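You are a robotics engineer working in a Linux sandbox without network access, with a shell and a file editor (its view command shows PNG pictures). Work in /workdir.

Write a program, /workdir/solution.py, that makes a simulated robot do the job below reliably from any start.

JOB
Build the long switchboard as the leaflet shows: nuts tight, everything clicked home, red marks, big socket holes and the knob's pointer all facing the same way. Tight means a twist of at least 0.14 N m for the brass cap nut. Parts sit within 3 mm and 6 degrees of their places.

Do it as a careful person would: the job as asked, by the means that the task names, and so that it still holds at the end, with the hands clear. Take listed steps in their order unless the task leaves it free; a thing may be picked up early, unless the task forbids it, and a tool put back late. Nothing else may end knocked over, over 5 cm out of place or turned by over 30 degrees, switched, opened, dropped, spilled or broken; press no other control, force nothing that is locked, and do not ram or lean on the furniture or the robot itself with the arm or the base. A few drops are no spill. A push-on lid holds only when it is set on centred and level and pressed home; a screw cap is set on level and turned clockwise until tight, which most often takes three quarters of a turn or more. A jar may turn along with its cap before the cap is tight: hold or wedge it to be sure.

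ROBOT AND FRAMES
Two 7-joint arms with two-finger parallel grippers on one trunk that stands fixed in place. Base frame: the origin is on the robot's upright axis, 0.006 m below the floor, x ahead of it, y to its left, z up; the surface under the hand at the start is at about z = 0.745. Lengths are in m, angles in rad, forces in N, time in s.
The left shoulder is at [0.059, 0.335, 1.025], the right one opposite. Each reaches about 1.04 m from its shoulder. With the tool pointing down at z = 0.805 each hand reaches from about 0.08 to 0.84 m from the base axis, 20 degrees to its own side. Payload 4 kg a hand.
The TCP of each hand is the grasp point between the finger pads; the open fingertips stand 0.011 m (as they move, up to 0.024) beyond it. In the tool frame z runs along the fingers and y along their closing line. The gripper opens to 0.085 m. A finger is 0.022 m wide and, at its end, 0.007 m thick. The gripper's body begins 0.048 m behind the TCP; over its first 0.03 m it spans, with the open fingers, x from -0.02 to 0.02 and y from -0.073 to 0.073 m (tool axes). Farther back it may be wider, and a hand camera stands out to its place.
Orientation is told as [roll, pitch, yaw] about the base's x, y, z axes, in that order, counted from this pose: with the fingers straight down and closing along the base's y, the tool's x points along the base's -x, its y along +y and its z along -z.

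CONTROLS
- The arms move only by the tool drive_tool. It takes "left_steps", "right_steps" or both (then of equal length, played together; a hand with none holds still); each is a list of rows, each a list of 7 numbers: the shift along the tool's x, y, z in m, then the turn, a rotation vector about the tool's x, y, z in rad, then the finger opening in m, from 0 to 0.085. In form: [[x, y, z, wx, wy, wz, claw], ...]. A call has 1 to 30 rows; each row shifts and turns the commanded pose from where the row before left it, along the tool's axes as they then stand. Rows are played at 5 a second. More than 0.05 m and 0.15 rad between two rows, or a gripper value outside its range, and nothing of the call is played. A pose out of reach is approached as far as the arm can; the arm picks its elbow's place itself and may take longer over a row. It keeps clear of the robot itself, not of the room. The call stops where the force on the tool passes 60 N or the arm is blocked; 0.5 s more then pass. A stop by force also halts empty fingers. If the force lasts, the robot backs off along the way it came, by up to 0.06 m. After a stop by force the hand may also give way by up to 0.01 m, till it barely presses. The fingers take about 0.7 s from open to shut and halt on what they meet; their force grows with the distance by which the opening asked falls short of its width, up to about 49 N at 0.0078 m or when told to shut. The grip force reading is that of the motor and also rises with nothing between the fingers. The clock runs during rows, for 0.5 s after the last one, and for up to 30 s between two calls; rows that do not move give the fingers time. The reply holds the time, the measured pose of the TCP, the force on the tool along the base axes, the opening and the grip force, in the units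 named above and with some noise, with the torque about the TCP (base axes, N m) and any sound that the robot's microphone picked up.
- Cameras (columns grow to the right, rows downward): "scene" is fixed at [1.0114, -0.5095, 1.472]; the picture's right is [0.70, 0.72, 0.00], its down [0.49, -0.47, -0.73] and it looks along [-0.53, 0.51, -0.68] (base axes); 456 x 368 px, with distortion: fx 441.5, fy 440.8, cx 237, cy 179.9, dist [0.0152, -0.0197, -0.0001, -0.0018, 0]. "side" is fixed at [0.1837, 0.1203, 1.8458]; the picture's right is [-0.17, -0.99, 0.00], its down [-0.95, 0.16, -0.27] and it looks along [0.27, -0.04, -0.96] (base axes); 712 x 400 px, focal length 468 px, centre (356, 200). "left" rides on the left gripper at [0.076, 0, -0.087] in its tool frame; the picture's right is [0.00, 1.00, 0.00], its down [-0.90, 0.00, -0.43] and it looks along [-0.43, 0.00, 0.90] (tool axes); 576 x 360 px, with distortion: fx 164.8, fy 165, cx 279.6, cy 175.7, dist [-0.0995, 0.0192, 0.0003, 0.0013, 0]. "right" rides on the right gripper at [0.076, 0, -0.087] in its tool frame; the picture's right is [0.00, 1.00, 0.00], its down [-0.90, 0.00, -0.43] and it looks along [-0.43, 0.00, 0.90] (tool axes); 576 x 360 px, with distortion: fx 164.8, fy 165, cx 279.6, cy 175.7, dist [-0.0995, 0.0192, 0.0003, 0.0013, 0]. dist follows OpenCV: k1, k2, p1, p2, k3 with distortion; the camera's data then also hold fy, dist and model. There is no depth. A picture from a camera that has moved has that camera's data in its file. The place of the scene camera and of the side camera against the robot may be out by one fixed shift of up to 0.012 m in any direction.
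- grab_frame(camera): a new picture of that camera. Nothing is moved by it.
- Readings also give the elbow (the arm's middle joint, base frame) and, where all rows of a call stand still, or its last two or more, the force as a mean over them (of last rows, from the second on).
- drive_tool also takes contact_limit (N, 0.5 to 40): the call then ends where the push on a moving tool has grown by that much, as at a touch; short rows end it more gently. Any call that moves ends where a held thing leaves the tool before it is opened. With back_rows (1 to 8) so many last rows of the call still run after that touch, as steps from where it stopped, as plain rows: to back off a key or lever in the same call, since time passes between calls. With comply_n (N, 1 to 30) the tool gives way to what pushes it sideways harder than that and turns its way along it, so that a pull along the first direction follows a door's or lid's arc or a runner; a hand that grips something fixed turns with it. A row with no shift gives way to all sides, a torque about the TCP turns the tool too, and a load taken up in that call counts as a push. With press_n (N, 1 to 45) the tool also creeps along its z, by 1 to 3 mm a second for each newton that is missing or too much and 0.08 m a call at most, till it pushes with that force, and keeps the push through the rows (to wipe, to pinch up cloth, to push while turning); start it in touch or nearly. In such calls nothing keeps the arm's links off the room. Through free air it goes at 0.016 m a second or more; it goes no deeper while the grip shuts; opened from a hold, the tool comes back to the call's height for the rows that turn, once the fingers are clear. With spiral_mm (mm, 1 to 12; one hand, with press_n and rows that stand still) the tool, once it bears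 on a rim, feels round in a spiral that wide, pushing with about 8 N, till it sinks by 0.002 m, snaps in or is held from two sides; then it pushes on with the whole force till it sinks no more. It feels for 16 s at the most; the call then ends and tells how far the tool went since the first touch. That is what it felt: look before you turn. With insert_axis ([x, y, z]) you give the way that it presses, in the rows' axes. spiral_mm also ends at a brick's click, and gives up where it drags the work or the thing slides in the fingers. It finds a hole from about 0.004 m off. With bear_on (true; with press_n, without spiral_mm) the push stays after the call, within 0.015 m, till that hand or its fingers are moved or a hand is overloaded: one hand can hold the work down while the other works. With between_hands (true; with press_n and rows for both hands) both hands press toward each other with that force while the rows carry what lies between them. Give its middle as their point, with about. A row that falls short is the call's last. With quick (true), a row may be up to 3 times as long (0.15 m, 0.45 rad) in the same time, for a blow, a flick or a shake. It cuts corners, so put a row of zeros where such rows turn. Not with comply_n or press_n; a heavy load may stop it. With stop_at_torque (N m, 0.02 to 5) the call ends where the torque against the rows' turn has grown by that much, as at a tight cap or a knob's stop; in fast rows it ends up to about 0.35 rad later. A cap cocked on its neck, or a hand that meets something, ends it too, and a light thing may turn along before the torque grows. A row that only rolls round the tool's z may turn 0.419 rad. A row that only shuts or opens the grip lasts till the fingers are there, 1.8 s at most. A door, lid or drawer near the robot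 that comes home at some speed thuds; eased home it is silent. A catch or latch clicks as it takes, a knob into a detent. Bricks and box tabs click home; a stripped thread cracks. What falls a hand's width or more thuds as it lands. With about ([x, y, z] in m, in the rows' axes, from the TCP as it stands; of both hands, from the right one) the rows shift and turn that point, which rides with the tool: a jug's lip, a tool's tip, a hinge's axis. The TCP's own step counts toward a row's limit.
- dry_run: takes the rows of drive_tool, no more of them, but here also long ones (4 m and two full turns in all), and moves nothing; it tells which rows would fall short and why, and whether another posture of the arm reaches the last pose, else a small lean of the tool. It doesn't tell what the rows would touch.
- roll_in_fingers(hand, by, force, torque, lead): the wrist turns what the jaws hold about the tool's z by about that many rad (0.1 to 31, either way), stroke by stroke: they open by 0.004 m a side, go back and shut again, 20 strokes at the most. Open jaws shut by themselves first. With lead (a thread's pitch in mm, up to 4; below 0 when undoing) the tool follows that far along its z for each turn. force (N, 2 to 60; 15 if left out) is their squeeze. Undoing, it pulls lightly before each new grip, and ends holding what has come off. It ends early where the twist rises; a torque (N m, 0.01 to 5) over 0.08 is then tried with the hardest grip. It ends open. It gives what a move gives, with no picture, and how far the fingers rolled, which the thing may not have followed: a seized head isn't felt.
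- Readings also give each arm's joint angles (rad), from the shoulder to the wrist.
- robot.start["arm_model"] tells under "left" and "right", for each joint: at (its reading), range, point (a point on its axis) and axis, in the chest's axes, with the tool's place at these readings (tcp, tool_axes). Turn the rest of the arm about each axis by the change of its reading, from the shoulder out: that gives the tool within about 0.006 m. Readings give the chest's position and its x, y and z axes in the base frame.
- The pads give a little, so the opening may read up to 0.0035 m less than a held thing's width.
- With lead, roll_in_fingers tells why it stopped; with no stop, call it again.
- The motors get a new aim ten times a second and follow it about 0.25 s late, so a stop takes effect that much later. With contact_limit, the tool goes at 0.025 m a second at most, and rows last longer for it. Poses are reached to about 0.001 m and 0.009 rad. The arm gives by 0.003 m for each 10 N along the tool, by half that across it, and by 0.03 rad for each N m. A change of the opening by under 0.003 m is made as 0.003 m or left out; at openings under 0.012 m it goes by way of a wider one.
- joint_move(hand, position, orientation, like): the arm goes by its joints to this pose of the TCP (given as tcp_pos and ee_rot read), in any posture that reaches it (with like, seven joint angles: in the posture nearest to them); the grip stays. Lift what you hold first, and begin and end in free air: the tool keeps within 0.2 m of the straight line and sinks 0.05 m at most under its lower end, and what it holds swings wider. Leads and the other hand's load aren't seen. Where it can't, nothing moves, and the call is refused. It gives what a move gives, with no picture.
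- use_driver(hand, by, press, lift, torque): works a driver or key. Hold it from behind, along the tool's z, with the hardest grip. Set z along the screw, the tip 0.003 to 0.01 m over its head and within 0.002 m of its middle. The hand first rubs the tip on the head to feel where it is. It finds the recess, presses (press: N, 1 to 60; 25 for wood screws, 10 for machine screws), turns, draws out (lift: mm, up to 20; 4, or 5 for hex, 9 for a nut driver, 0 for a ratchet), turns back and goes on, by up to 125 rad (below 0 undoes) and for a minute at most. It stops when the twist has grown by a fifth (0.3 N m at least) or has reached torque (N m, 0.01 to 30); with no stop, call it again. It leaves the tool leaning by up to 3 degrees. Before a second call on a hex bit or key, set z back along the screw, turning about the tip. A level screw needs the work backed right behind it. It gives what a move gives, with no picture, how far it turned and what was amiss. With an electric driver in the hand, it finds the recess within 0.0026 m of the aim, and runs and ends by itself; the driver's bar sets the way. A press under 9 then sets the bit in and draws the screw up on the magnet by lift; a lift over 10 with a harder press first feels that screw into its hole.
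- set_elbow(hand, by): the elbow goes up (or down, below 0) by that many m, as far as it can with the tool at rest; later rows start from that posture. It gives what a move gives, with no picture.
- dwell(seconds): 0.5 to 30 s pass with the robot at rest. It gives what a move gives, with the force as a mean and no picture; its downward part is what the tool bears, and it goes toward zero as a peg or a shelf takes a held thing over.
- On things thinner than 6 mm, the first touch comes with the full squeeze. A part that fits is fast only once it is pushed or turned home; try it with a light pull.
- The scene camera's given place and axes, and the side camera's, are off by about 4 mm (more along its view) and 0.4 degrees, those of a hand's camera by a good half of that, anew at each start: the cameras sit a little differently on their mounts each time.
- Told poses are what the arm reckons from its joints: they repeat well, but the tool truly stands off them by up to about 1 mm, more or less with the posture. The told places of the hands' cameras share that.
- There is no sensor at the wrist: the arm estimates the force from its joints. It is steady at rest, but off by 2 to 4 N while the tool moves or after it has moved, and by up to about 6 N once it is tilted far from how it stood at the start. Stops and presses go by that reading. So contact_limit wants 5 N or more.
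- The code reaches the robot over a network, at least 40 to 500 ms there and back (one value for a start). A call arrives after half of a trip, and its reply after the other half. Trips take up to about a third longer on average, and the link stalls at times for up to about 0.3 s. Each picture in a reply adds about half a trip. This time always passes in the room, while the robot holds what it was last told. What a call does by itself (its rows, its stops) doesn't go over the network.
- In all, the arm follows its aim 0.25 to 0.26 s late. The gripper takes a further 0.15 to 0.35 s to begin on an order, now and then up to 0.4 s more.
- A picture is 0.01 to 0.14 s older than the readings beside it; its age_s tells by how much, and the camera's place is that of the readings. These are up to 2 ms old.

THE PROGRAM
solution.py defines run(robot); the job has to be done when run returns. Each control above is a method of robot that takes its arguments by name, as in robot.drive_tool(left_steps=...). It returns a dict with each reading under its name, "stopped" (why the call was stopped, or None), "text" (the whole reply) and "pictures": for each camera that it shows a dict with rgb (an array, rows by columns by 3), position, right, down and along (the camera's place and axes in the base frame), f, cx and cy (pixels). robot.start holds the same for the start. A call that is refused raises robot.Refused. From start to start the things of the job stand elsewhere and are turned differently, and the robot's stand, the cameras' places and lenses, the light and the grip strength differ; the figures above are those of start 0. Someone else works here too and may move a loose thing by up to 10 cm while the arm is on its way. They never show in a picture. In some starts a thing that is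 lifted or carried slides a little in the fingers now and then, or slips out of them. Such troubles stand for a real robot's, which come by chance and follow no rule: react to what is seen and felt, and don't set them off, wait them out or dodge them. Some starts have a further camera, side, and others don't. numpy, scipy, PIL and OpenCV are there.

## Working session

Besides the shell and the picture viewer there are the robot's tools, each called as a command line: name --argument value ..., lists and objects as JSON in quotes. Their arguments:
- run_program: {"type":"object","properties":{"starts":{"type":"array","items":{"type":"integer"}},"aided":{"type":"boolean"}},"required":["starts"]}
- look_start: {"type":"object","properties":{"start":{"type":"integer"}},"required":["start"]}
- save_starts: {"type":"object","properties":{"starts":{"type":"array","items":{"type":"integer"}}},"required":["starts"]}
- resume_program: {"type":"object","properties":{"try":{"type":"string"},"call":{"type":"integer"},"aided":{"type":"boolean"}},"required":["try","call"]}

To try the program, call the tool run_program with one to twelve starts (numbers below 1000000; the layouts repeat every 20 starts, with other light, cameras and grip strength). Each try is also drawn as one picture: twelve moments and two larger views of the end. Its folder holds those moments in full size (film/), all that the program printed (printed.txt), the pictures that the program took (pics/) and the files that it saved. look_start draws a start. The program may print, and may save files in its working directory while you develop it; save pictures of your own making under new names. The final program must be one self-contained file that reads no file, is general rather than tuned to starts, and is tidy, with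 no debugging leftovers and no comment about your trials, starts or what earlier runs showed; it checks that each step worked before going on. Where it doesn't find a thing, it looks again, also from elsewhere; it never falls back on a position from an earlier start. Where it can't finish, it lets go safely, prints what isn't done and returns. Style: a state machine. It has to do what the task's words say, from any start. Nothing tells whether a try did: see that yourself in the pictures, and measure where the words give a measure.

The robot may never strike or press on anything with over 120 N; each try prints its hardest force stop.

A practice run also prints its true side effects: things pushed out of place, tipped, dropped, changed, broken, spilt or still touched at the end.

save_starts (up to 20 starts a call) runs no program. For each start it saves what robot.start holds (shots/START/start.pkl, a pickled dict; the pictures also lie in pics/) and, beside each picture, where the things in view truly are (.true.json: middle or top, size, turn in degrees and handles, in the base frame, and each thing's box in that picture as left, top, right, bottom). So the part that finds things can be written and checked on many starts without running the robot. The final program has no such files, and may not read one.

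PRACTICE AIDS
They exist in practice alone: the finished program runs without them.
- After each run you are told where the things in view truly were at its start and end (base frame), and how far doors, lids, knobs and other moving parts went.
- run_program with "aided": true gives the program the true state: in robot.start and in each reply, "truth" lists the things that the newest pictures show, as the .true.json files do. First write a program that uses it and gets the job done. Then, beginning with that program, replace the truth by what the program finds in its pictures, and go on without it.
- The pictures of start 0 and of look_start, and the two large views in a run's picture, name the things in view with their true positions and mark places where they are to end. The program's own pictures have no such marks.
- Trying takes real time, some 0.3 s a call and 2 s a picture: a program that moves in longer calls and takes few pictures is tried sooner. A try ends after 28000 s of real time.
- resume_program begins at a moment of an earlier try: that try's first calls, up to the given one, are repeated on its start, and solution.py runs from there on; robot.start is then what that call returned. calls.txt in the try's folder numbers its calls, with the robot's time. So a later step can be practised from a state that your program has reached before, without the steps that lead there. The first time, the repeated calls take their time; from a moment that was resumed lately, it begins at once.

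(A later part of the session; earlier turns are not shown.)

run_program --starts '[72,73,74,75,76,77,78,79,80,81,82,83]'

```text
start 72: the program ran to its end; ended at 1806 s after 867 calls; force stops 0; side effects: none; picture: runs/037_start72/film.png
truly, at the start (base frame, m): long cover plate middle [0.448, 0.068, 0.775], turned -91.0 degrees; brass cap nut middle [0.345, -0.298, 0.757], turned -81.0 degrees; brass cap nut middle [0.344, -0.175, 0.755], turned -70.0 degrees; clip-in socket middle [0.55, -0.159, 0.772], turned -91.0 degrees; clip-in socket middle [0.393, -0.235, 0.77], turned -95.0 degrees; clip-in switch middle [0.57, 0.439, 0.772], turned 12.0 degrees; clip-in switch middle [0.646, 0.426, 0.76], turned -74.0 degrees; clip-in switch middle [0.561, 0.338, 0.774], turned -91.0 degrees; clip-in switch middle [0.65, 0.345, 0.76], turned -21.0 degrees; clip-in switch middle [0.351, 0.305, 0.758], turned 66.0 degrees; fuse holder middle [0.557, 0.515, 0.759], turned 80.0 degrees; pilot lamp module middle [0.422, 0.383, 0.772], turned -10.0 degrees; fan speed module middle [0.63, -0.29, 0.77], turned 1.0 degrees; fuse carrier middle [0.543, -0.375, 0.755], turned -40.0 degrees; fan speed knob middle [0.437, -0.312, 0.768], turned 152.0 degrees; long varnished back box middle [0.555, 0.066, 0.789], turned -91.0 degrees
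truly, at the end (base frame, m): long cover plate middle [0.555, 0.065, 0.806], turned -91.0 degrees; brass cap nut middle [0.558, 0.223, 0.814], turned -106.0 degrees; brass cap nut middle [0.551, -0.094, 0.814], turned 141.0 degrees; clip-in socket middle [0.554, 0.011, 0.802], turned -91.0 degrees; clip-in socket middle [0.556, 0.098, 0.802], turned -91.0 degrees; clip-in switch middle [0.555, 0.043, 0.803], turned -91.0 degrees; clip-in switch middle [0.557, 0.131, 0.803], turned -91.0 degrees; clip-in switch middle [0.555, 0.065, 0.803], turned -91.0 degrees; clip-in switch middle [0.557, 0.153, 0.803], turned -92.0 degrees; clip-in switch middle [0.553, -0.022, 0.803], turned -91.0 degrees; fuse holder middle [0.558, 0.197, 0.802], turned -91.0 degrees; pilot lamp module middle [0.558, 0.175, 0.803], turned -91.0 degrees; fan speed module middle [0.552, -0.055, 0.808], turned -91.0 degrees; fuse carrier middle [0.558, 0.197, 0.812], turned 89.0 degrees; fan speed knob middle [0.552, -0.055, 0.82], turned -91.0 degrees; yellow link plug middle [0.554, -0.467, 0.754], turned 67.0 degrees
The switchboard is built.

start 73: the program ran to its end; ended at 1677 s after 903 calls; force stops 0; side effects: none; picture: runs/037_start73/film.png
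truly, at the start (base frame, m): long cover plate middle [0.468, -0.116, 0.775], turned -97.0 degrees; brass cap nut middle [0.624, -0.455, 0.757], turned 12.0 degrees; brass cap nut middle [0.48, -0.394, 0.767], turned 67.0 degrees; clip-in socket middle [0.547, -0.349, 0.772], turned -97.0 degrees; clip-in socket middle [0.328, -0.478, 0.759], turned 77.0 degrees; clip-in switch middle [0.716, 0.224, 0.76], turned -93.0 degrees; clip-in switch middle [0.611, 0.19, 0.774], turned 83.0 degrees; clip-in switch middle [0.605, 0.138, 0.774], turned -97.0 degrees; clip-in switch middle [0.677, 0.06, 0.76], turned 12.0 degrees; clip-in switch middle [0.56, 0.313, 0.76], turned -82.0 degrees; fuse holder middle [0.459, 0.334, 0.759], turned -61.0 degrees; pilot lamp module middle [0.397, 0.128, 0.758], turned 17.0 degrees; fan speed module middle [0.621, -0.397, 0.765], turned -98.0 degrees; fuse carrier middle [0.351, -0.204, 0.756], turned -28.0 degrees; fan speed knob middle [0.434, -0.486, 0.768], turned 111.0 degrees; switchboard kit board middle [0.515, -0.122, 0.763], turned -97.0 degrees
truly, at the end (base frame, m): long cover plate middle [0.572, -0.129, 0.805], turned -97.0 degrees; brass cap nut middle [0.591, 0.027, 0.813], turned 116.0 degrees; brass cap nut middle [0.554, -0.284, 0.813], turned -41.0 degrees; clip-in socket middle [0.566, -0.182, 0.801], turned -97.0 degrees; clip-in socket middle [0.576, -0.096, 0.801], turned -97.0 degrees; clip-in switch middle [0.572, -0.129, 0.803], turned -97.0 degrees; clip-in switch middle [0.562, -0.215, 0.803], turned -97.0 degrees; clip-in switch middle [0.569, -0.15, 0.803], turned -97.0 degrees; clip-in switch middle [0.58, -0.064, 0.803], turned -97.0 degrees; clip-in switch middle [0.582, -0.042, 0.803],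 turned -97.0 degrees; fuse holder middle [0.587, 0.001, 0.801], turned -97.0 degrees; pilot lamp module middle [0.585, -0.021, 0.803], turned 84.0 degrees; fan speed module middle [0.558, -0.247, 0.808], turned -97.0 degrees; fuse carrier middle [0.587, 0.001, 0.811], turned 83.0 degrees; fan speed knob middle [0.558, -0.247, 0.82], turned -97.0 degrees; yellow link plug middle [0.481, -0.658, 0.754], turned 34.0 degrees
nut at -163 mm, PICK: the fingers closed to 0 mm instead of 18 mm
The switchboard is built.

start 74: the program ran to its end; ended at 1644 s after 947 calls; force stops 0; side effects: none; picture: runs/037_start74/film.png
truly, at the start (base frame, m): long cover plate middle [0.357, 0.071, 0.763], turned -86.0 degrees; brass cap nut middle [0.291, -0.229, 0.744], turned -134.0 degrees; brass cap nut middle [0.428, -0.288, 0.755], turned -109.0 degrees; clip-in socket middle [0.478, -0.144, 0.76], turned -86.0 degrees; clip-in socket middle [0.341, -0.338, 0.758], turned 161.0 degrees; clip-in switch middle [0.555, 0.37, 0.748], turned 2.0 degrees; clip-in switch middle [0.471, 0.454, 0.76], turned 7.0 degrees; clip-in switch middle [0.527, 0.479, 0.748], turned 125.0 degrees; clip-in switch middle [0.533, 0.165, 0.748], turned 167.0 degrees; clip-in switch middle [0.23, 0.283, 0.746], turned -166.0 degrees; fuse holder middle [0.292, 0.505, 0.747], turned -142.0 degrees; pilot lamp module middle [0.391, 0.543, 0.748], turned -10.0 degrees; fan speed module middle [0.548, -0.342, 0.757], turned 10.0 degrees; fuse carrier middle [0.28, -0.119, 0.749], turned -120.0 degrees; fan speed knob middle [0.482, -0.231, 0.756], turned -131.0 degrees; switchboard leaflet middle [0.673, 0.204, 0.872], turned -87.0 degrees
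truly, at the end (base frame, m): long cover plate middle [0.464, 0.079, 0.793], turned -86.0 degrees; brass cap nut middle [0.453, 0.236, 0.801], turned 143.0 degrees; brass cap nut middle [0.474, -0.078, 0.801], turned -145.0 degrees; clip-in socket middle [0.468, 0.024, 0.79], turned -86.0 degrees; clip-in socket middle [0.462, 0.111, 0.79], turned -86.0 degrees; clip-in switch middle [0.47, -0.008, 0.791], turned -87.0 degrees; clip-in switch middle [0.458, 0.166, 0.791], turned -87.0 degrees; clip-in switch middle [0.46, 0.144, 0.791], turned -86.0 degrees; clip-in switch middle [0.464, 0.079, 0.791], turned -86.0 degrees; clip-in switch middle [0.466, 0.057, 0.791], turned -86.0 degrees; fuse holder middle [0.455, 0.209, 0.79], turned 94.0 degrees; pilot lamp module middle [0.457, 0.187, 0.791], turned -86.0 degrees; fan speed module middle [0.472, -0.041, 0.796], turned -86.0 degrees; fuse carrier middle [0.455, 0.209, 0.8], turned 94.0 degrees; fan speed knob middle [0.472, -0.041, 0.808], turned -87.0 degrees; yellow link plug middle [0.457, 0.619, 0.742], turned 97.0 degrees
The switchboard is built.

start 75: the program ran to its end; ended at 1633 s after 873 calls; force stops 0; side effects: none; picture: runs/037_start75/film.png
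truly, at the start (base frame, m): long cover plate middle [0.483, -0.044, 0.763], turned -93.0 degrees; brass cap nut middle [0.364, -0.347, 0.743], turned 1.0 degrees; brass cap nut middle [0.577, -0.353, 0.755], turned -73.0 degrees; clip-in socket middle [0.584, -0.283, 0.76], turned -93.0 degrees; clip-in socket middle [0.374, -0.409, 0.752], turned 90.0 degrees; clip-in switch middle [0.707, 0.279, 0.745], turned -20.0 degrees; clip-in switch middle [0.61, 0.289, 0.762], turned 87.0 degrees; clip-in switch middle [0.683, 0.208, 0.748], turned 175.0 degrees; clip-in switch middle [0.608, 0.229, 0.762], turned 66.0 degrees; clip-in switch middle [0.503, 0.24, 0.762], turned 149.0 degrees; fuse holder middle [0.437, 0.32, 0.758], turned -125.0 degrees; pilot lamp module middle [0.435, 0.236, 0.76], turned 23.0 degrees; fan speed module middle [0.641, -0.448, 0.765], turned 9.0 degrees; fuse carrier middle [0.554, -0.497, 0.743], turned 54.0 degrees; fan speed knob middle [0.663, -0.351, 0.744], turned 95.0 degrees; long varnished back box middle [0.595, -0.049, 0.778], turned -93.0 degrees
truly, at the end (base frame, m): long cover plate middle [0.595, -0.049, 0.795], turned -93.0 degrees; brass cap nut middle [0.603, 0.116, 0.804], turned 63.0 degrees; brass cap nut middle [0.587, -0.215, 0.804], turned 99.0 degrees; clip-in socket middle [0.596, -0.015, 0.791], turned -93.0 degrees; clip-in socket middle [0.592, -0.107, 0.791], turned -93.0 degrees; clip-in switch middle [0.591, -0.141, 0.793], turned -93.0 degrees; clip-in switch middle [0.599, 0.042, 0.793], turned -93.0 degrees; clip-in switch middle [0.598, 0.019, 0.793], turned -93.0 degrees; clip-in switch middle [0.595, -0.049, 0.793], turned -92.0 degrees; clip-in switch middle [0.594, -0.072, 0.793], turned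 -93.0 degrees; fuse holder middle [0.601, 0.088, 0.791], turned 87.0 degrees; pilot lamp module middle [0.6, 0.065, 0.793], turned -93.0 degrees; fan speed module middle [0.589, -0.175, 0.798], turned -93.0 degrees; fuse carrier middle [0.601, 0.088, 0.802], turned -93.0 degrees; fan speed knob middle [0.589, -0.175, 0.811], turned -93.0 degrees; yellow link plug middle [0.589, -0.578, 0.741], turned 103.0 degrees
The switchboard is built.

start 76: the program ran to its end; ended at 1841 s after 852 calls; force stops 0; side effects: none; picture: runs/037_start76/film.png
truly, at the start (base frame, m): long cover plate middle [0.394, -0.015, 0.772], turned -92.0 degrees; brass cap nut middle [0.317, -0.402, 0.764], turned 45.0 degrees; brass cap nut middle [0.454, -0.433, 0.753], turned 174.0 degrees; clip-in socket middle [0.492, -0.238, 0.769], turned -92.0 degrees; clip-in socket middle [0.42, -0.362, 0.768], turned -154.0 degrees; clip-in switch middle [0.599, 0.317, 0.758], turned -178.0 degrees; clip-in switch middle [0.509, 0.3, 0.771], turned 88.0 degrees; clip-in switch middle [0.507, 0.249, 0.771], turned -92.0 degrees; clip-in switch middle [0.548, 0.214, 0.77], turned -88.0 degrees; clip-in switch middle [0.37, 0.222, 0.77], turned -31.0 degrees; fuse holder middle [0.39, 0.447, 0.756], turned -36.0 degrees; pilot lamp module middle [0.465, 0.452, 0.758], turned -82.0 degrees; fan speed module middle [0.583, -0.281, 0.762], turned -66.0 degrees; fuse carrier middle [0.33, -0.225, 0.764], turned 115.0 degrees; fan speed knob middle [0.546, -0.405, 0.765], turned 33.0 degrees; long varnished back box middle [0.499, -0.018, 0.786], turned -92.0 degrees
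truly, at the end (base frame, m): long cover plate middle [0.499, -0.019, 0.802], turned -92.0 degrees; brass cap nut middle [0.493, -0.174, 0.81], turned -123.0 degrees; brass cap nut middle [0.503, 0.137, 0.81], turned 115.0 degrees; clip-in socket middle [0.497, -0.073, 0.799], turned -92.0 degrees; clip-in socket middle [0.5, 0.014, 0.799], turned -92.0 degrees; clip-in switch middle [0.501, 0.067, 0.8], turned -92.0 degrees; clip-in switch middle [0.498, -0.04, 0.8], turned -92.0 degrees; clip-in switch middle [0.499, -0.019, 0.8], turned -92.0 degrees; clip-in switch middle [0.501, 0.046, 0.8], turned -92.0 degrees; clip-in switch middle [0.496, -0.105, 0.8], turned -92.0 degrees; fuse holder middle [0.503, 0.11, 0.799], turned -92.0 degrees; pilot lamp module middle [0.502, 0.089, 0.8], turned 88.0 degrees; fan speed module middle [0.495, -0.137, 0.805], turned -91.0 degrees; fuse carrier middle [0.503, 0.11, 0.808], turned -92.0 degrees; fan speed knob middle [0.495, -0.137, 0.817], turned -91.0 degrees; yellow link plug middle [0.506, 0.529, 0.751], turned 135.0 degrees
nut at +163 mm, PICK: the fingers closed to 0 mm instead of 18 mm
switch at +90 mm, PICK: it slipped out of the fingers
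The switchboard is built.

start 77: the program ran to its end; ended at 1572 s after 839 calls; force stops 0; side effects: none; picture: runs/037_start77/film.png
truly, at the start (base frame, m): long cover plate middle [0.468, -0.098, 0.77], turned -94.0 degrees; brass cap nut middle [0.473, -0.519, 0.75], turned 110.0 degrees; brass cap nut middle [0.394, -0.409, 0.762], turned 53.0 degrees; clip-in socket middle [0.559, -0.328, 0.767], turned -94.0 degrees; clip-in socket middle [0.446, -0.335, 0.765], turned -29.0 degrees; clip-in switch middle [0.59, 0.131, 0.768], turned 52.0 degrees; clip-in switch middle [0.679, 0.261, 0.755], turned 120.0 degrees; clip-in switch middle [0.673, 0.186, 0.755], turned 41.0 degrees; clip-in switch middle [0.652, -0.102, 0.755], turned -149.0 degrees; clip-in switch middle [0.485, 0.328, 0.755], turned 81.0 degrees; fuse holder middle [0.405, 0.34, 0.753], turned -161.0 degrees; pilot lamp module middle [0.599, 0.333, 0.755], turned -63.0 degrees; fan speed module middle [0.55, -0.475, 0.773], turned -94.0 degrees; fuse carrier middle [0.586, -0.542, 0.75], turned 58.0 degrees; fan speed knob middle [0.655, -0.35, 0.751], turned -83.0 degrees; long varnished back box middle [0.574, -0.105, 0.784], turned -94.0 degrees
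truly, at the end (base frame, m): long cover plate middle [0.575, -0.105, 0.8], turned -94.0 degrees; brass cap nut middle [0.585, 0.052, 0.808], turned 29.0 degrees; brass cap nut middle [0.565, -0.263, 0.808], turned -134.0 degrees; clip-in socket middle [0.572, -0.16, 0.797], turned -94.0 degrees; clip-in socket middle [0.578, -0.073, 0.797], turned -94.0 degrees; clip-in switch middle [0.57, -0.193, 0.798], turned -94.0 degrees; clip-in switch middle [0.574, -0.127, 0.798], turned -93.0 degrees; clip-in switch middle [0.58, -0.04, 0.798], turned -94.0 degrees; clip-in switch middle [0.575, -0.105, 0.798], turned -94.0 degrees; clip-in switch middle [0.581, -0.018, 0.798], turned -94.0 degrees; fuse holder middle [0.584, 0.025, 0.797], turned -94.0 degrees; pilot lamp module middle [0.583, 0.004, 0.798], turned -94.0 degrees; fan speed module middle [0.568, -0.225, 0.803], turned -94.0 degrees; fuse carrier middle [0.584, 0.025, 0.807], turned 86.0 degrees; fan speed knob middle [0.568, -0.225, 0.815], turned -96.0 degrees; yellow link plug middle [0.559, -0.594, 0.749], turned 36.0 degrees
holder at -135 mm, PICK: the fingers closed to 0 mm instead of 20 mm
The switchboard is built.

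start 78: the program ran to its end; ended at 1691 s after 977 calls; force stops 0; side effects: none; picture: runs/037_start78/film.png
truly, at the start (base frame, m): long cover plate middle [0.371, -0.024, 0.766], turned -89.0 degrees; brass cap nut middle [0.55, -0.272, 0.747], turned -4.0 degrees; brass cap nut middle [0.533, -0.32, 0.758], turned -77.0 degrees; clip-in socket middle [0.478, -0.242, 0.763], turned -89.0 degrees; clip-in socket middle [0.406, -0.419, 0.761], turned -35.0 degrees; clip-in switch middle [0.472, 0.346, 0.764], turned -89.0 degrees; clip-in switch middle [0.569, 0.329, 0.751], turned 73.0 degrees; clip-in switch middle [0.534, 0.256, 0.763], turned 85.0 degrees; clip-in switch middle [0.473, 0.192, 0.764], turned -89.0 degrees; clip-in switch middle [0.327, 0.28, 0.763], turned 86.0 degrees; fuse holder middle [0.464, 0.447, 0.75], turned 180.0 degrees; pilot lamp module middle [0.407, 0.431, 0.751], turned -148.0 degrees; fan speed module middle [0.574, -0.432, 0.756], turned -176.0 degrees; fuse carrier middle [0.304, -0.081, 0.758], turned -177.0 degrees; fan speed knob middle [0.52, -0.359, 0.759], turned 22.0 degrees; long varnished back box middle [0.476, -0.023, 0.779], turned -89.0 degrees
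truly, at the end (base frame, m): long cover plate middle [0.475, -0.023, 0.796], turned -89.0 degrees; brass cap nut middle [0.478, -0.178, 0.804], turned 86.0 degrees; brass cap nut middle [0.473, 0.132, 0.804], turned -154.0 degrees; clip-in socket middle [0.475, 0.009, 0.792], turned -89.0 degrees; clip-in socket middle [0.476, -0.077, 0.792], turned -89.0 degrees; clip-in switch middle [0.476, -0.109, 0.793], turned -89.0 degrees; clip-in switch middle [0.474, 0.041, 0.793], turned -89.0 degrees; clip-in switch middle [0.475, -0.023, 0.793], turned -89.0 degrees; clip-in switch middle [0.474, 0.063, 0.793], turned -89.0 degrees; clip-in switch middle [0.475, -0.045, 0.793], turned -90.0 degrees; fuse holder middle [0.473, 0.106, 0.792], turned 91.0 degrees; pilot lamp module middle [0.473, 0.084, 0.793], turned 91.0 degrees; fan speed module middle [0.477, -0.141, 0.798], turned -89.0 degrees; fuse carrier middle [0.473, 0.106, 0.802], turned 91.0 degrees; fan speed knob middle [0.477, -0.141, 0.81], turned -88.0 degrees; yellow link plug middle [0.512, 0.519, 0.745], turned 91.0 degrees
nut at +163 mm, ALIGN: it slipped out of the fingers
switch at +90 mm, PICK: the fingers closed to 0 mm instead of 52 mm
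The switchboard is built.

start 79: the program ran to its end; ended at 1831 s after 963 calls; force stops 0; side effects: none; picture: runs/037_start79/film.png
truly, at the start (base frame, m): long cover plate middle [0.481, -0.033, 0.769], turned -86.0 degrees; brass cap nut middle [0.406, -0.29, 0.749], turned 14.0 degrees; brass cap nut middle [0.493, -0.408, 0.761], turned 98.0 degrees; clip-in socket middle [0.607, -0.253, 0.766], turned -86.0 degrees; clip-in socket middle [0.612, -0.329, 0.766], turned 94.0 degrees; clip-in switch middle [0.563, 0.278, 0.763], turned -174.0 degrees; clip-in switch middle [0.663, 0.311, 0.754], turned 36.0 degrees; clip-in switch middle [0.661, 0.177, 0.751], turned 4.0 degrees; clip-in switch middle [0.573, 0.198, 0.768], turned -86.0 degrees; clip-in switch middle [0.639, 0.438, 0.754], turned -121.0 degrees; fuse holder middle [0.374, 0.172, 0.759], turned 74.0 degrees; pilot lamp module middle [0.472, 0.423, 0.752], turned 94.0 degrees; fan speed module middle [0.695, -0.283, 0.765], turned -134.0 degrees; fuse carrier middle [0.416, -0.086, 0.761], turned -75.0 degrees; fan speed knob middle [0.495, -0.322, 0.762], turned -12.0 degrees; long varnished back box middle [0.59, -0.025, 0.783], turned -86.0 degrees
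truly, at the end (base frame, m): long cover plate middle [0.59, -0.024, 0.8], turned -86.0 degrees; brass cap nut middle [0.578, 0.137, 0.809], turned 71.0 degrees; brass cap nut middle [0.602, -0.185, 0.809], turned 111.0 degrees; clip-in socket middle [0.587, 0.01, 0.797], turned -86.0 degrees; clip-in socket middle [0.594, -0.08, 0.797], turned -86.0 degrees; clip-in switch middle [0.591, -0.046, 0.798], turned -86.0 degrees; clip-in switch middle [0.583, 0.066, 0.798], turned -86.0 degrees; clip-in switch middle [0.59, -0.024, 0.798], turned -85.0 degrees; clip-in switch middle [0.585, 0.043, 0.798], turned -86.0 degrees; clip-in switch middle [0.596, -0.113, 0.798], turned -85.0 degrees; fuse holder middle [0.58, 0.11, 0.797], turned 94.0 degrees; pilot lamp module middle [0.581, 0.088, 0.798], turned -86.0 degrees; fan speed module middle [0.599, -0.146, 0.803], turned -86.0 degrees; fuse carrier middle [0.58, 0.11, 0.807], turned -86.0 degrees; fan speed knob middle [0.599, -0.146, 0.816], turned -86.0 degrees; yellow link plug middle [0.543, 0.505, 0.747], turned 119.0 degrees
The switchboard is built.

start 80: the program ran to its end; ended at 1624 s after 790 calls; force stops 0; side effects: none; picture: runs/037_start80/film.png
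truly, at the start (base frame, m): long cover plate middle [0.468, 0.011, 0.772], turned -85.0 degrees; brass cap nut middle [0.427, -0.356, 0.764], turned -80.0 degrees; brass cap nut middle [0.498, -0.259, 0.764], turned -59.0 degrees; clip-in socket middle [0.596, -0.209, 0.769], turned -85.0 degrees; clip-in socket middle [0.684, -0.248, 0.756], turned -88.0 degrees; clip-in switch middle [0.643, 0.301, 0.757], turned 118.0 degrees; clip-in switch middle [0.634, 0.397, 0.757], turned -106.0 degrees; clip-in switch middle [0.553, 0.297, 0.771], turned -85.0 degrees; clip-in switch middle [0.558, 0.244, 0.771], turned -85.0 degrees; clip-in switch middle [0.38, 0.179, 0.769], turned -159.0 degrees; fuse holder middle [0.42, 0.473, 0.756], turned 136.0 degrees; pilot lamp module middle [0.486, 0.415, 0.769], turned 87.0 degrees; fan speed module middle [0.487, -0.427, 0.768], turned -84.0 degrees; fuse carrier middle [0.367, 0.062, 0.756], turned -160.0 degrees; fan speed knob middle [0.385, -0.267, 0.753], turned 111.0 degrees; long varnished back box middle [0.577, 0.02, 0.786], turned -85.0 degrees
truly, at the end (base frame, m): long cover plate middle [0.576, 0.019, 0.804], turned -85.0 degrees; brass cap nut middle [0.59, -0.143, 0.812], turned -124.0 degrees; brass cap nut middle [0.563, 0.18, 0.812], turned -71.0 degrees; clip-in socket middle [0.573, 0.052, 0.8], turned -85.0 degrees; clip-in socket middle [0.581, -0.037, 0.8], turned -85.0 degrees; clip-in switch middle [0.57, 0.086, 0.801], turned -85.0 degrees; clip-in switch middle [0.583, -0.071, 0.801], turned -85.0 degrees; clip-in switch middle [0.578, -0.004, 0.801], turned -85.0 degrees; clip-in switch middle [0.576, 0.019, 0.801], turned -85.0 degrees; clip-in switch middle [0.568, 0.108, 0.801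], turned -85.0 degrees; fuse holder middle [0.565, 0.153, 0.8], turned 95.0 degrees; pilot lamp module middle [0.567, 0.131, 0.801], turned -84.0 degrees; fan speed module middle [0.586, -0.104, 0.806], turned -85.0 degrees; fuse carrier middle [0.565, 0.153, 0.81], turned 95.0 degrees; fan speed knob middle [0.586, -0.104, 0.819], turned -85.0 degrees; yellow link plug middle [0.559, 0.517, 0.75], turned 104.0 degrees
The switchboard is built.

start 81: the program ran to its end; ended at 1684 s after 782 calls; force stops 0; side effects: none; picture: runs/037_start81/film.png
truly, at the start (base frame, m): long cover plate middle [0.44, 0.041, 0.768], turned -85.0 degrees; brass cap nut middle [0.412, -0.316, 0.76], turned 81.0 degrees; brass cap nut middle [0.491, -0.239, 0.76], turned -96.0 degrees; clip-in socket middle [0.565, -0.171, 0.765], turned -85.0 degrees; clip-in socket middle [0.665, -0.258, 0.759], turned 28.0 degrees; clip-in switch middle [0.511, 0.423, 0.767], turned -85.0 degrees; clip-in switch middle [0.611, 0.34, 0.754], turned 166.0 degrees; clip-in switch middle [0.523, 0.364, 0.766], turned -165.0 degrees; clip-in switch middle [0.525, 0.267, 0.767], turned -85.0 degrees; clip-in switch middle [0.328, 0.128, 0.754], turned 177.0 degrees; fuse holder middle [0.465, 0.299, 0.764], turned -164.0 degrees; pilot lamp module middle [0.313, 0.394, 0.754], turned 114.0 degrees; fan speed module middle [0.579, -0.318, 0.772], turned -85.0 degrees; fuse carrier middle [0.456, -0.174, 0.76], turned 172.0 degrees; fan speed knob middle [0.672, -0.35, 0.75], turned -30.0 degrees; long varnished back box middle [0.545, 0.051, 0.782], turned -85.0 degrees
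truly, at the end (base frame, m): long cover plate middle [0.546, 0.05, 0.799], turned -85.0 degrees; brass cap nut middle [0.531, 0.206, 0.807], turned -171.0 degrees; brass cap nut middle [0.56, -0.106, 0.807], turned -15.0 degrees; clip-in socket middle [0.543, 0.083, 0.795], turned -85.0 degrees; clip-in socket middle [0.551, -0.004, 0.795], turned -84.0 degrees; clip-in switch middle [0.548, 0.028, 0.796], turned -85.0 degrees; clip-in switch middle [0.538, 0.137, 0.796], turned -85.0 degrees; clip-in switch middle [0.554, -0.037, 0.796], turned -84.0 degrees; clip-in switch middle [0.546, 0.05, 0.796], turned -85.0 degrees; clip-in switch middle [0.54, 0.115, 0.796], turned -85.0 degrees; fuse holder middle [0.534, 0.18, 0.795], turned -84.0 degrees; pilot lamp module middle [0.536, 0.158, 0.796], turned 95.0 degrees; fan speed module middle [0.557, -0.069, 0.801], turned -84.0 degrees; fuse carrier middle [0.534, 0.18, 0.805], turned 96.0 degrees; fan speed knob middle [0.557, -0.069, 0.813], turned -85.0 degrees; yellow link plug middle [0.558, 0.57, 0.747], turned 115.0 degrees
The switchboard is built.

start 82: the program ran to its end; ended at 1595 s after 755 calls; force stops 0; side effects: none; picture: runs/037_start82/film.png
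truly, at the start (base frame, m): long cover plate middle [0.442, -0.035, 0.77], turned -86.0 degrees; brass cap nut middle [0.669, -0.278, 0.749], turned 149.0 degrees; brass cap nut middle [0.669, -0.341, 0.749], turned -121.0 degrees; clip-in socket middle [0.571, -0.26, 0.767], turned -86.0 degrees; clip-in socket middle [0.629, -0.436, 0.766], turned 166.0 degrees; clip-in switch middle [0.523, 0.366, 0.768], turned -86.0 degrees; clip-in switch middle [0.625, 0.254, 0.754], turned 82.0 degrees; clip-in switch middle [0.531, 0.257, 0.768], turned -86.0 degrees; clip-in switch middle [0.611, 0.32, 0.754], turned 108.0 degrees; clip-in switch middle [0.508, 0.434, 0.754], turned -12.0 degrees; fuse holder middle [0.348, 0.34, 0.765], turned -65.0 degrees; pilot lamp module middle [0.365, 0.268, 0.766], turned 164.0 degrees; fan speed module middle [0.524, -0.417, 0.771], turned -108.0 degrees; fuse carrier middle [0.359, -0.189, 0.749], turned -79.0 degrees; fan speed knob middle [0.483, -0.319, 0.762], turned -9.0 degrees; long varnished back box middle [0.553, -0.026, 0.784], turned -86.0 degrees
truly, at the end (base frame, m): long cover plate middle [0.553, -0.025, 0.802], turned -86.0 degrees; brass cap nut middle [0.541, 0.139, 0.81], turned -37.0 degrees; brass cap nut middle [0.566, -0.191, 0.81], turned 11.0 degrees; clip-in socket middle [0.557, -0.082, 0.798], turned -86.0 degrees; clip-in socket middle [0.55, 0.009, 0.798], turned -85.0 degrees; clip-in switch middle [0.56, -0.117, 0.799], turned -85.0 degrees; clip-in switch middle [0.547, 0.043, 0.799], turned -86.0 degrees; clip-in switch middle [0.555, -0.048, 0.799], turned -85.0 degrees; clip-in switch middle [0.553, -0.025, 0.799], turned -85.0 degrees; clip-in switch middle [0.546, 0.066, 0.799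], turned -85.0 degrees; fuse holder middle [0.542, 0.112, 0.798], turned -86.0 degrees; pilot lamp module middle [0.544, 0.089, 0.799], turned 94.0 degrees; fan speed module middle [0.562, -0.151, 0.804], turned -85.0 degrees; fuse carrier middle [0.542, 0.112, 0.808], turned 94.0 degrees; fan speed knob middle [0.562, -0.151, 0.817], turned -86.0 degrees; yellow link plug middle [0.5, 0.49, 0.747], turned 83.0 degrees
The switchboard is built.

start 83: the program ran to its end; ended at 1506 s after 784 calls; force stops 0; side effects: none; picture: runs/037_start83/film.png
truly, at the start (base frame, m): long cover plate middle [0.393, 0.05, 0.771], turned -88.0 degrees; brass cap nut middle [0.302, -0.331, 0.752], turned 56.0 degrees; brass cap nut middle [0.365, -0.303, 0.763], turned -136.0 degrees; clip-in socket middle [0.504, -0.166, 0.768], turned -88.0 degrees; clip-in socket middle [0.587, -0.341, 0.761], turned 104.0 degrees; clip-in switch middle [0.485, 0.421, 0.769], turned -88.0 degrees; clip-in switch middle [0.528, 0.386, 0.768], turned -109.0 degrees; clip-in switch middle [0.578, 0.296, 0.754], turned 27.0 degrees; clip-in switch middle [0.49, 0.267, 0.769], turned -88.0 degrees; clip-in switch middle [0.565, 0.483, 0.756], turned -14.0 degrees; fuse holder middle [0.504, 0.513, 0.755], turned -166.0 degrees; pilot lamp module middle [0.297, 0.22, 0.756], turned 162.0 degrees; fan speed module middle [0.416, -0.368, 0.761], turned -2.0 degrees; fuse carrier middle [0.29, -0.034, 0.752], turned 144.0 degrees; fan speed knob middle [0.421, -0.3, 0.764], turned -63.0 degrees; long varnished back box middle [0.497, 0.053, 0.784], turned -88.0 degrees
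truly, at the end (base frame, m): long cover plate middle [0.497, 0.052, 0.801], turned -88.0 degrees; brass cap nut middle [0.493, 0.207, 0.809], turned 82.0 degrees; brass cap nut middle [0.502, -0.103, 0.809], turned -119.0 degrees; clip-in socket middle [0.496, 0.084, 0.797], turned -88.0 degrees; clip-in socket middle [0.499, -0.002, 0.797], turned -88.0 degrees; clip-in switch middle [0.497, 0.052, 0.798], turned -88.0 degrees; clip-in switch middle [0.498, 0.03, 0.798], turned -88.0 degrees; clip-in switch middle [0.5, -0.034, 0.798], turned -89.0 degrees; clip-in switch middle [0.495, 0.116, 0.798], turned -88.0 degrees; clip-in switch middle [0.494, 0.137, 0.798], turned -88.0 degrees; fuse holder middle [0.493, 0.18, 0.797], turned 92.0 degrees; pilot lamp module middle [0.494, 0.159, 0.798], turned 92.0 degrees; fan speed module middle [0.501, -0.066, 0.803], turned -88.0 degrees; fuse carrier middle [0.493, 0.18, 0.807], turned 92.0 degrees; fan speed knob middle [0.501, -0.066, 0.815], turned -89.0 degrees; yellow link plug middle [0.466, 0.594, 0.75], turned 102.0 degrees
The switchboard is built.
```

```bash
cd /workdir; cp solution.py /tmp/solution_v2.py; ls runs/037_start76 runs/037_start76/film; ls runs/037_start76/pics | tail -5; cat runs/037_start78/printed.txt; tail -5 runs/037_start78/calls.txt | cut -c1-300
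```

```text
runs/037_start76:
calls.txt
film
film.png
pics
printed.txt
solution.py

runs/037_start76/film:
00_0s.png
01_38s.png
02_89s.png
03_148s.png
04_208s.png
05_292s.png
06_599s.png
07_921s.png
08_1135s.png
09_1328s.png
10_1639s.png
11_1841s.png
877_right.png
880_right.json
880_right.png
894_right.json
894_right.png
nut at +163 mm, ALIGN: it slipped out of the fingers
switch at +90 mm, PICK: the fingers closed to 0 mm instead of 52 mm
The switchboard is built.
973 1684.5 s drive_tool
974 1685.6 s drive_tool
975 1686.8 s drive_tool
976 1689.2 s drive_tool
977 1690.6 s drive_tool
```

View /workdir/runs/037_start78/film.png

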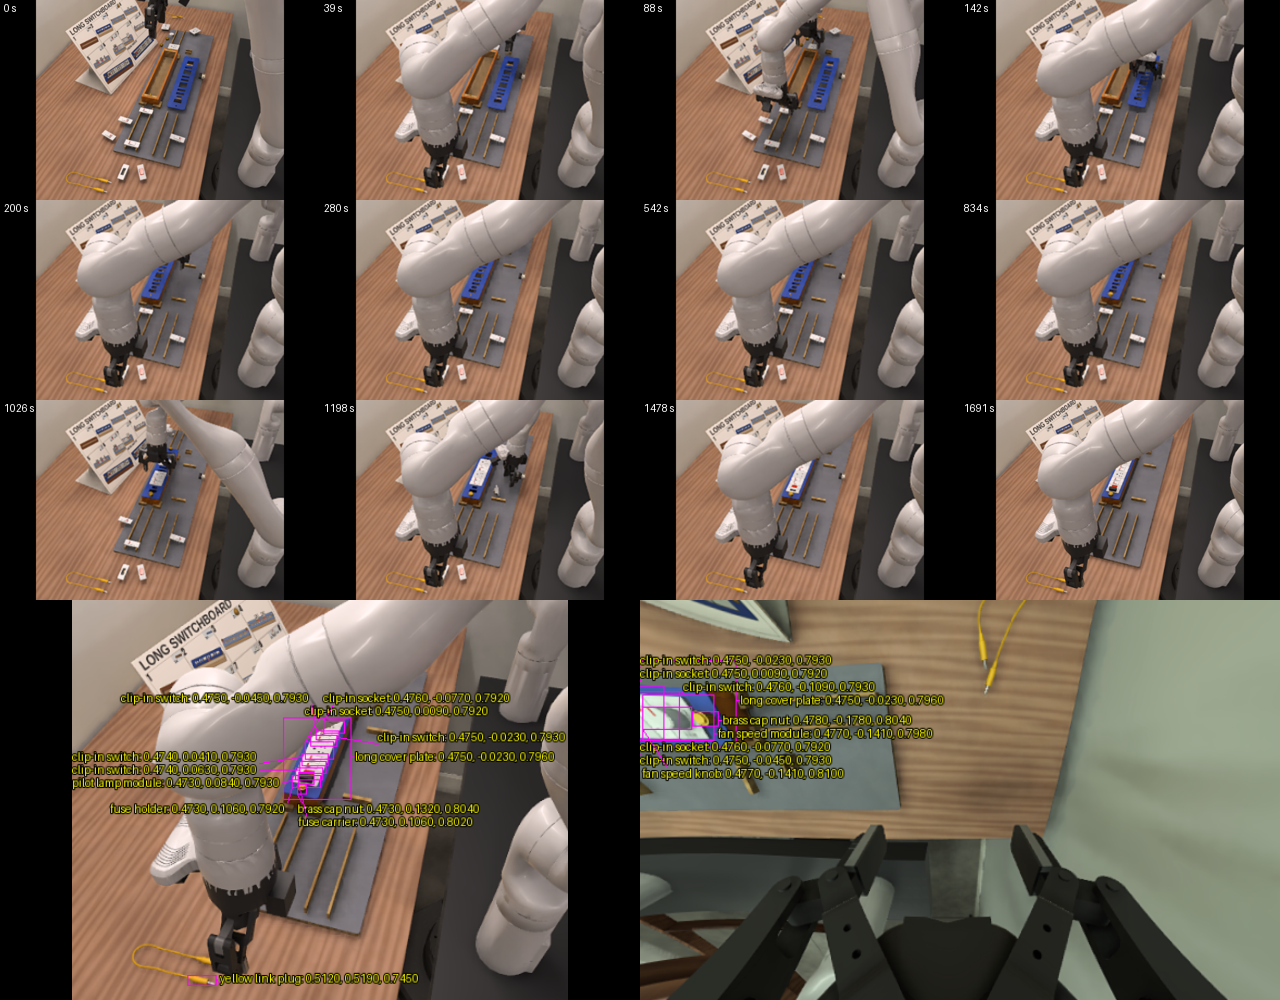

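```bash
cd /workdir; grep -n -i -E "start [0-9]|run [0-9]|trial|debug|todo|open\(|pickle|truth|imwrite|np\.load|np\.save" solution.py
```

```text
1260:            def trial(steps):
1266:            scores = trial(probes[None])[2]
1269:            moved_p, moved_R, scores = trial(np.stack([0 * leap, leap, leap / 2, probes[scores.argmax(1)]], 1))
```

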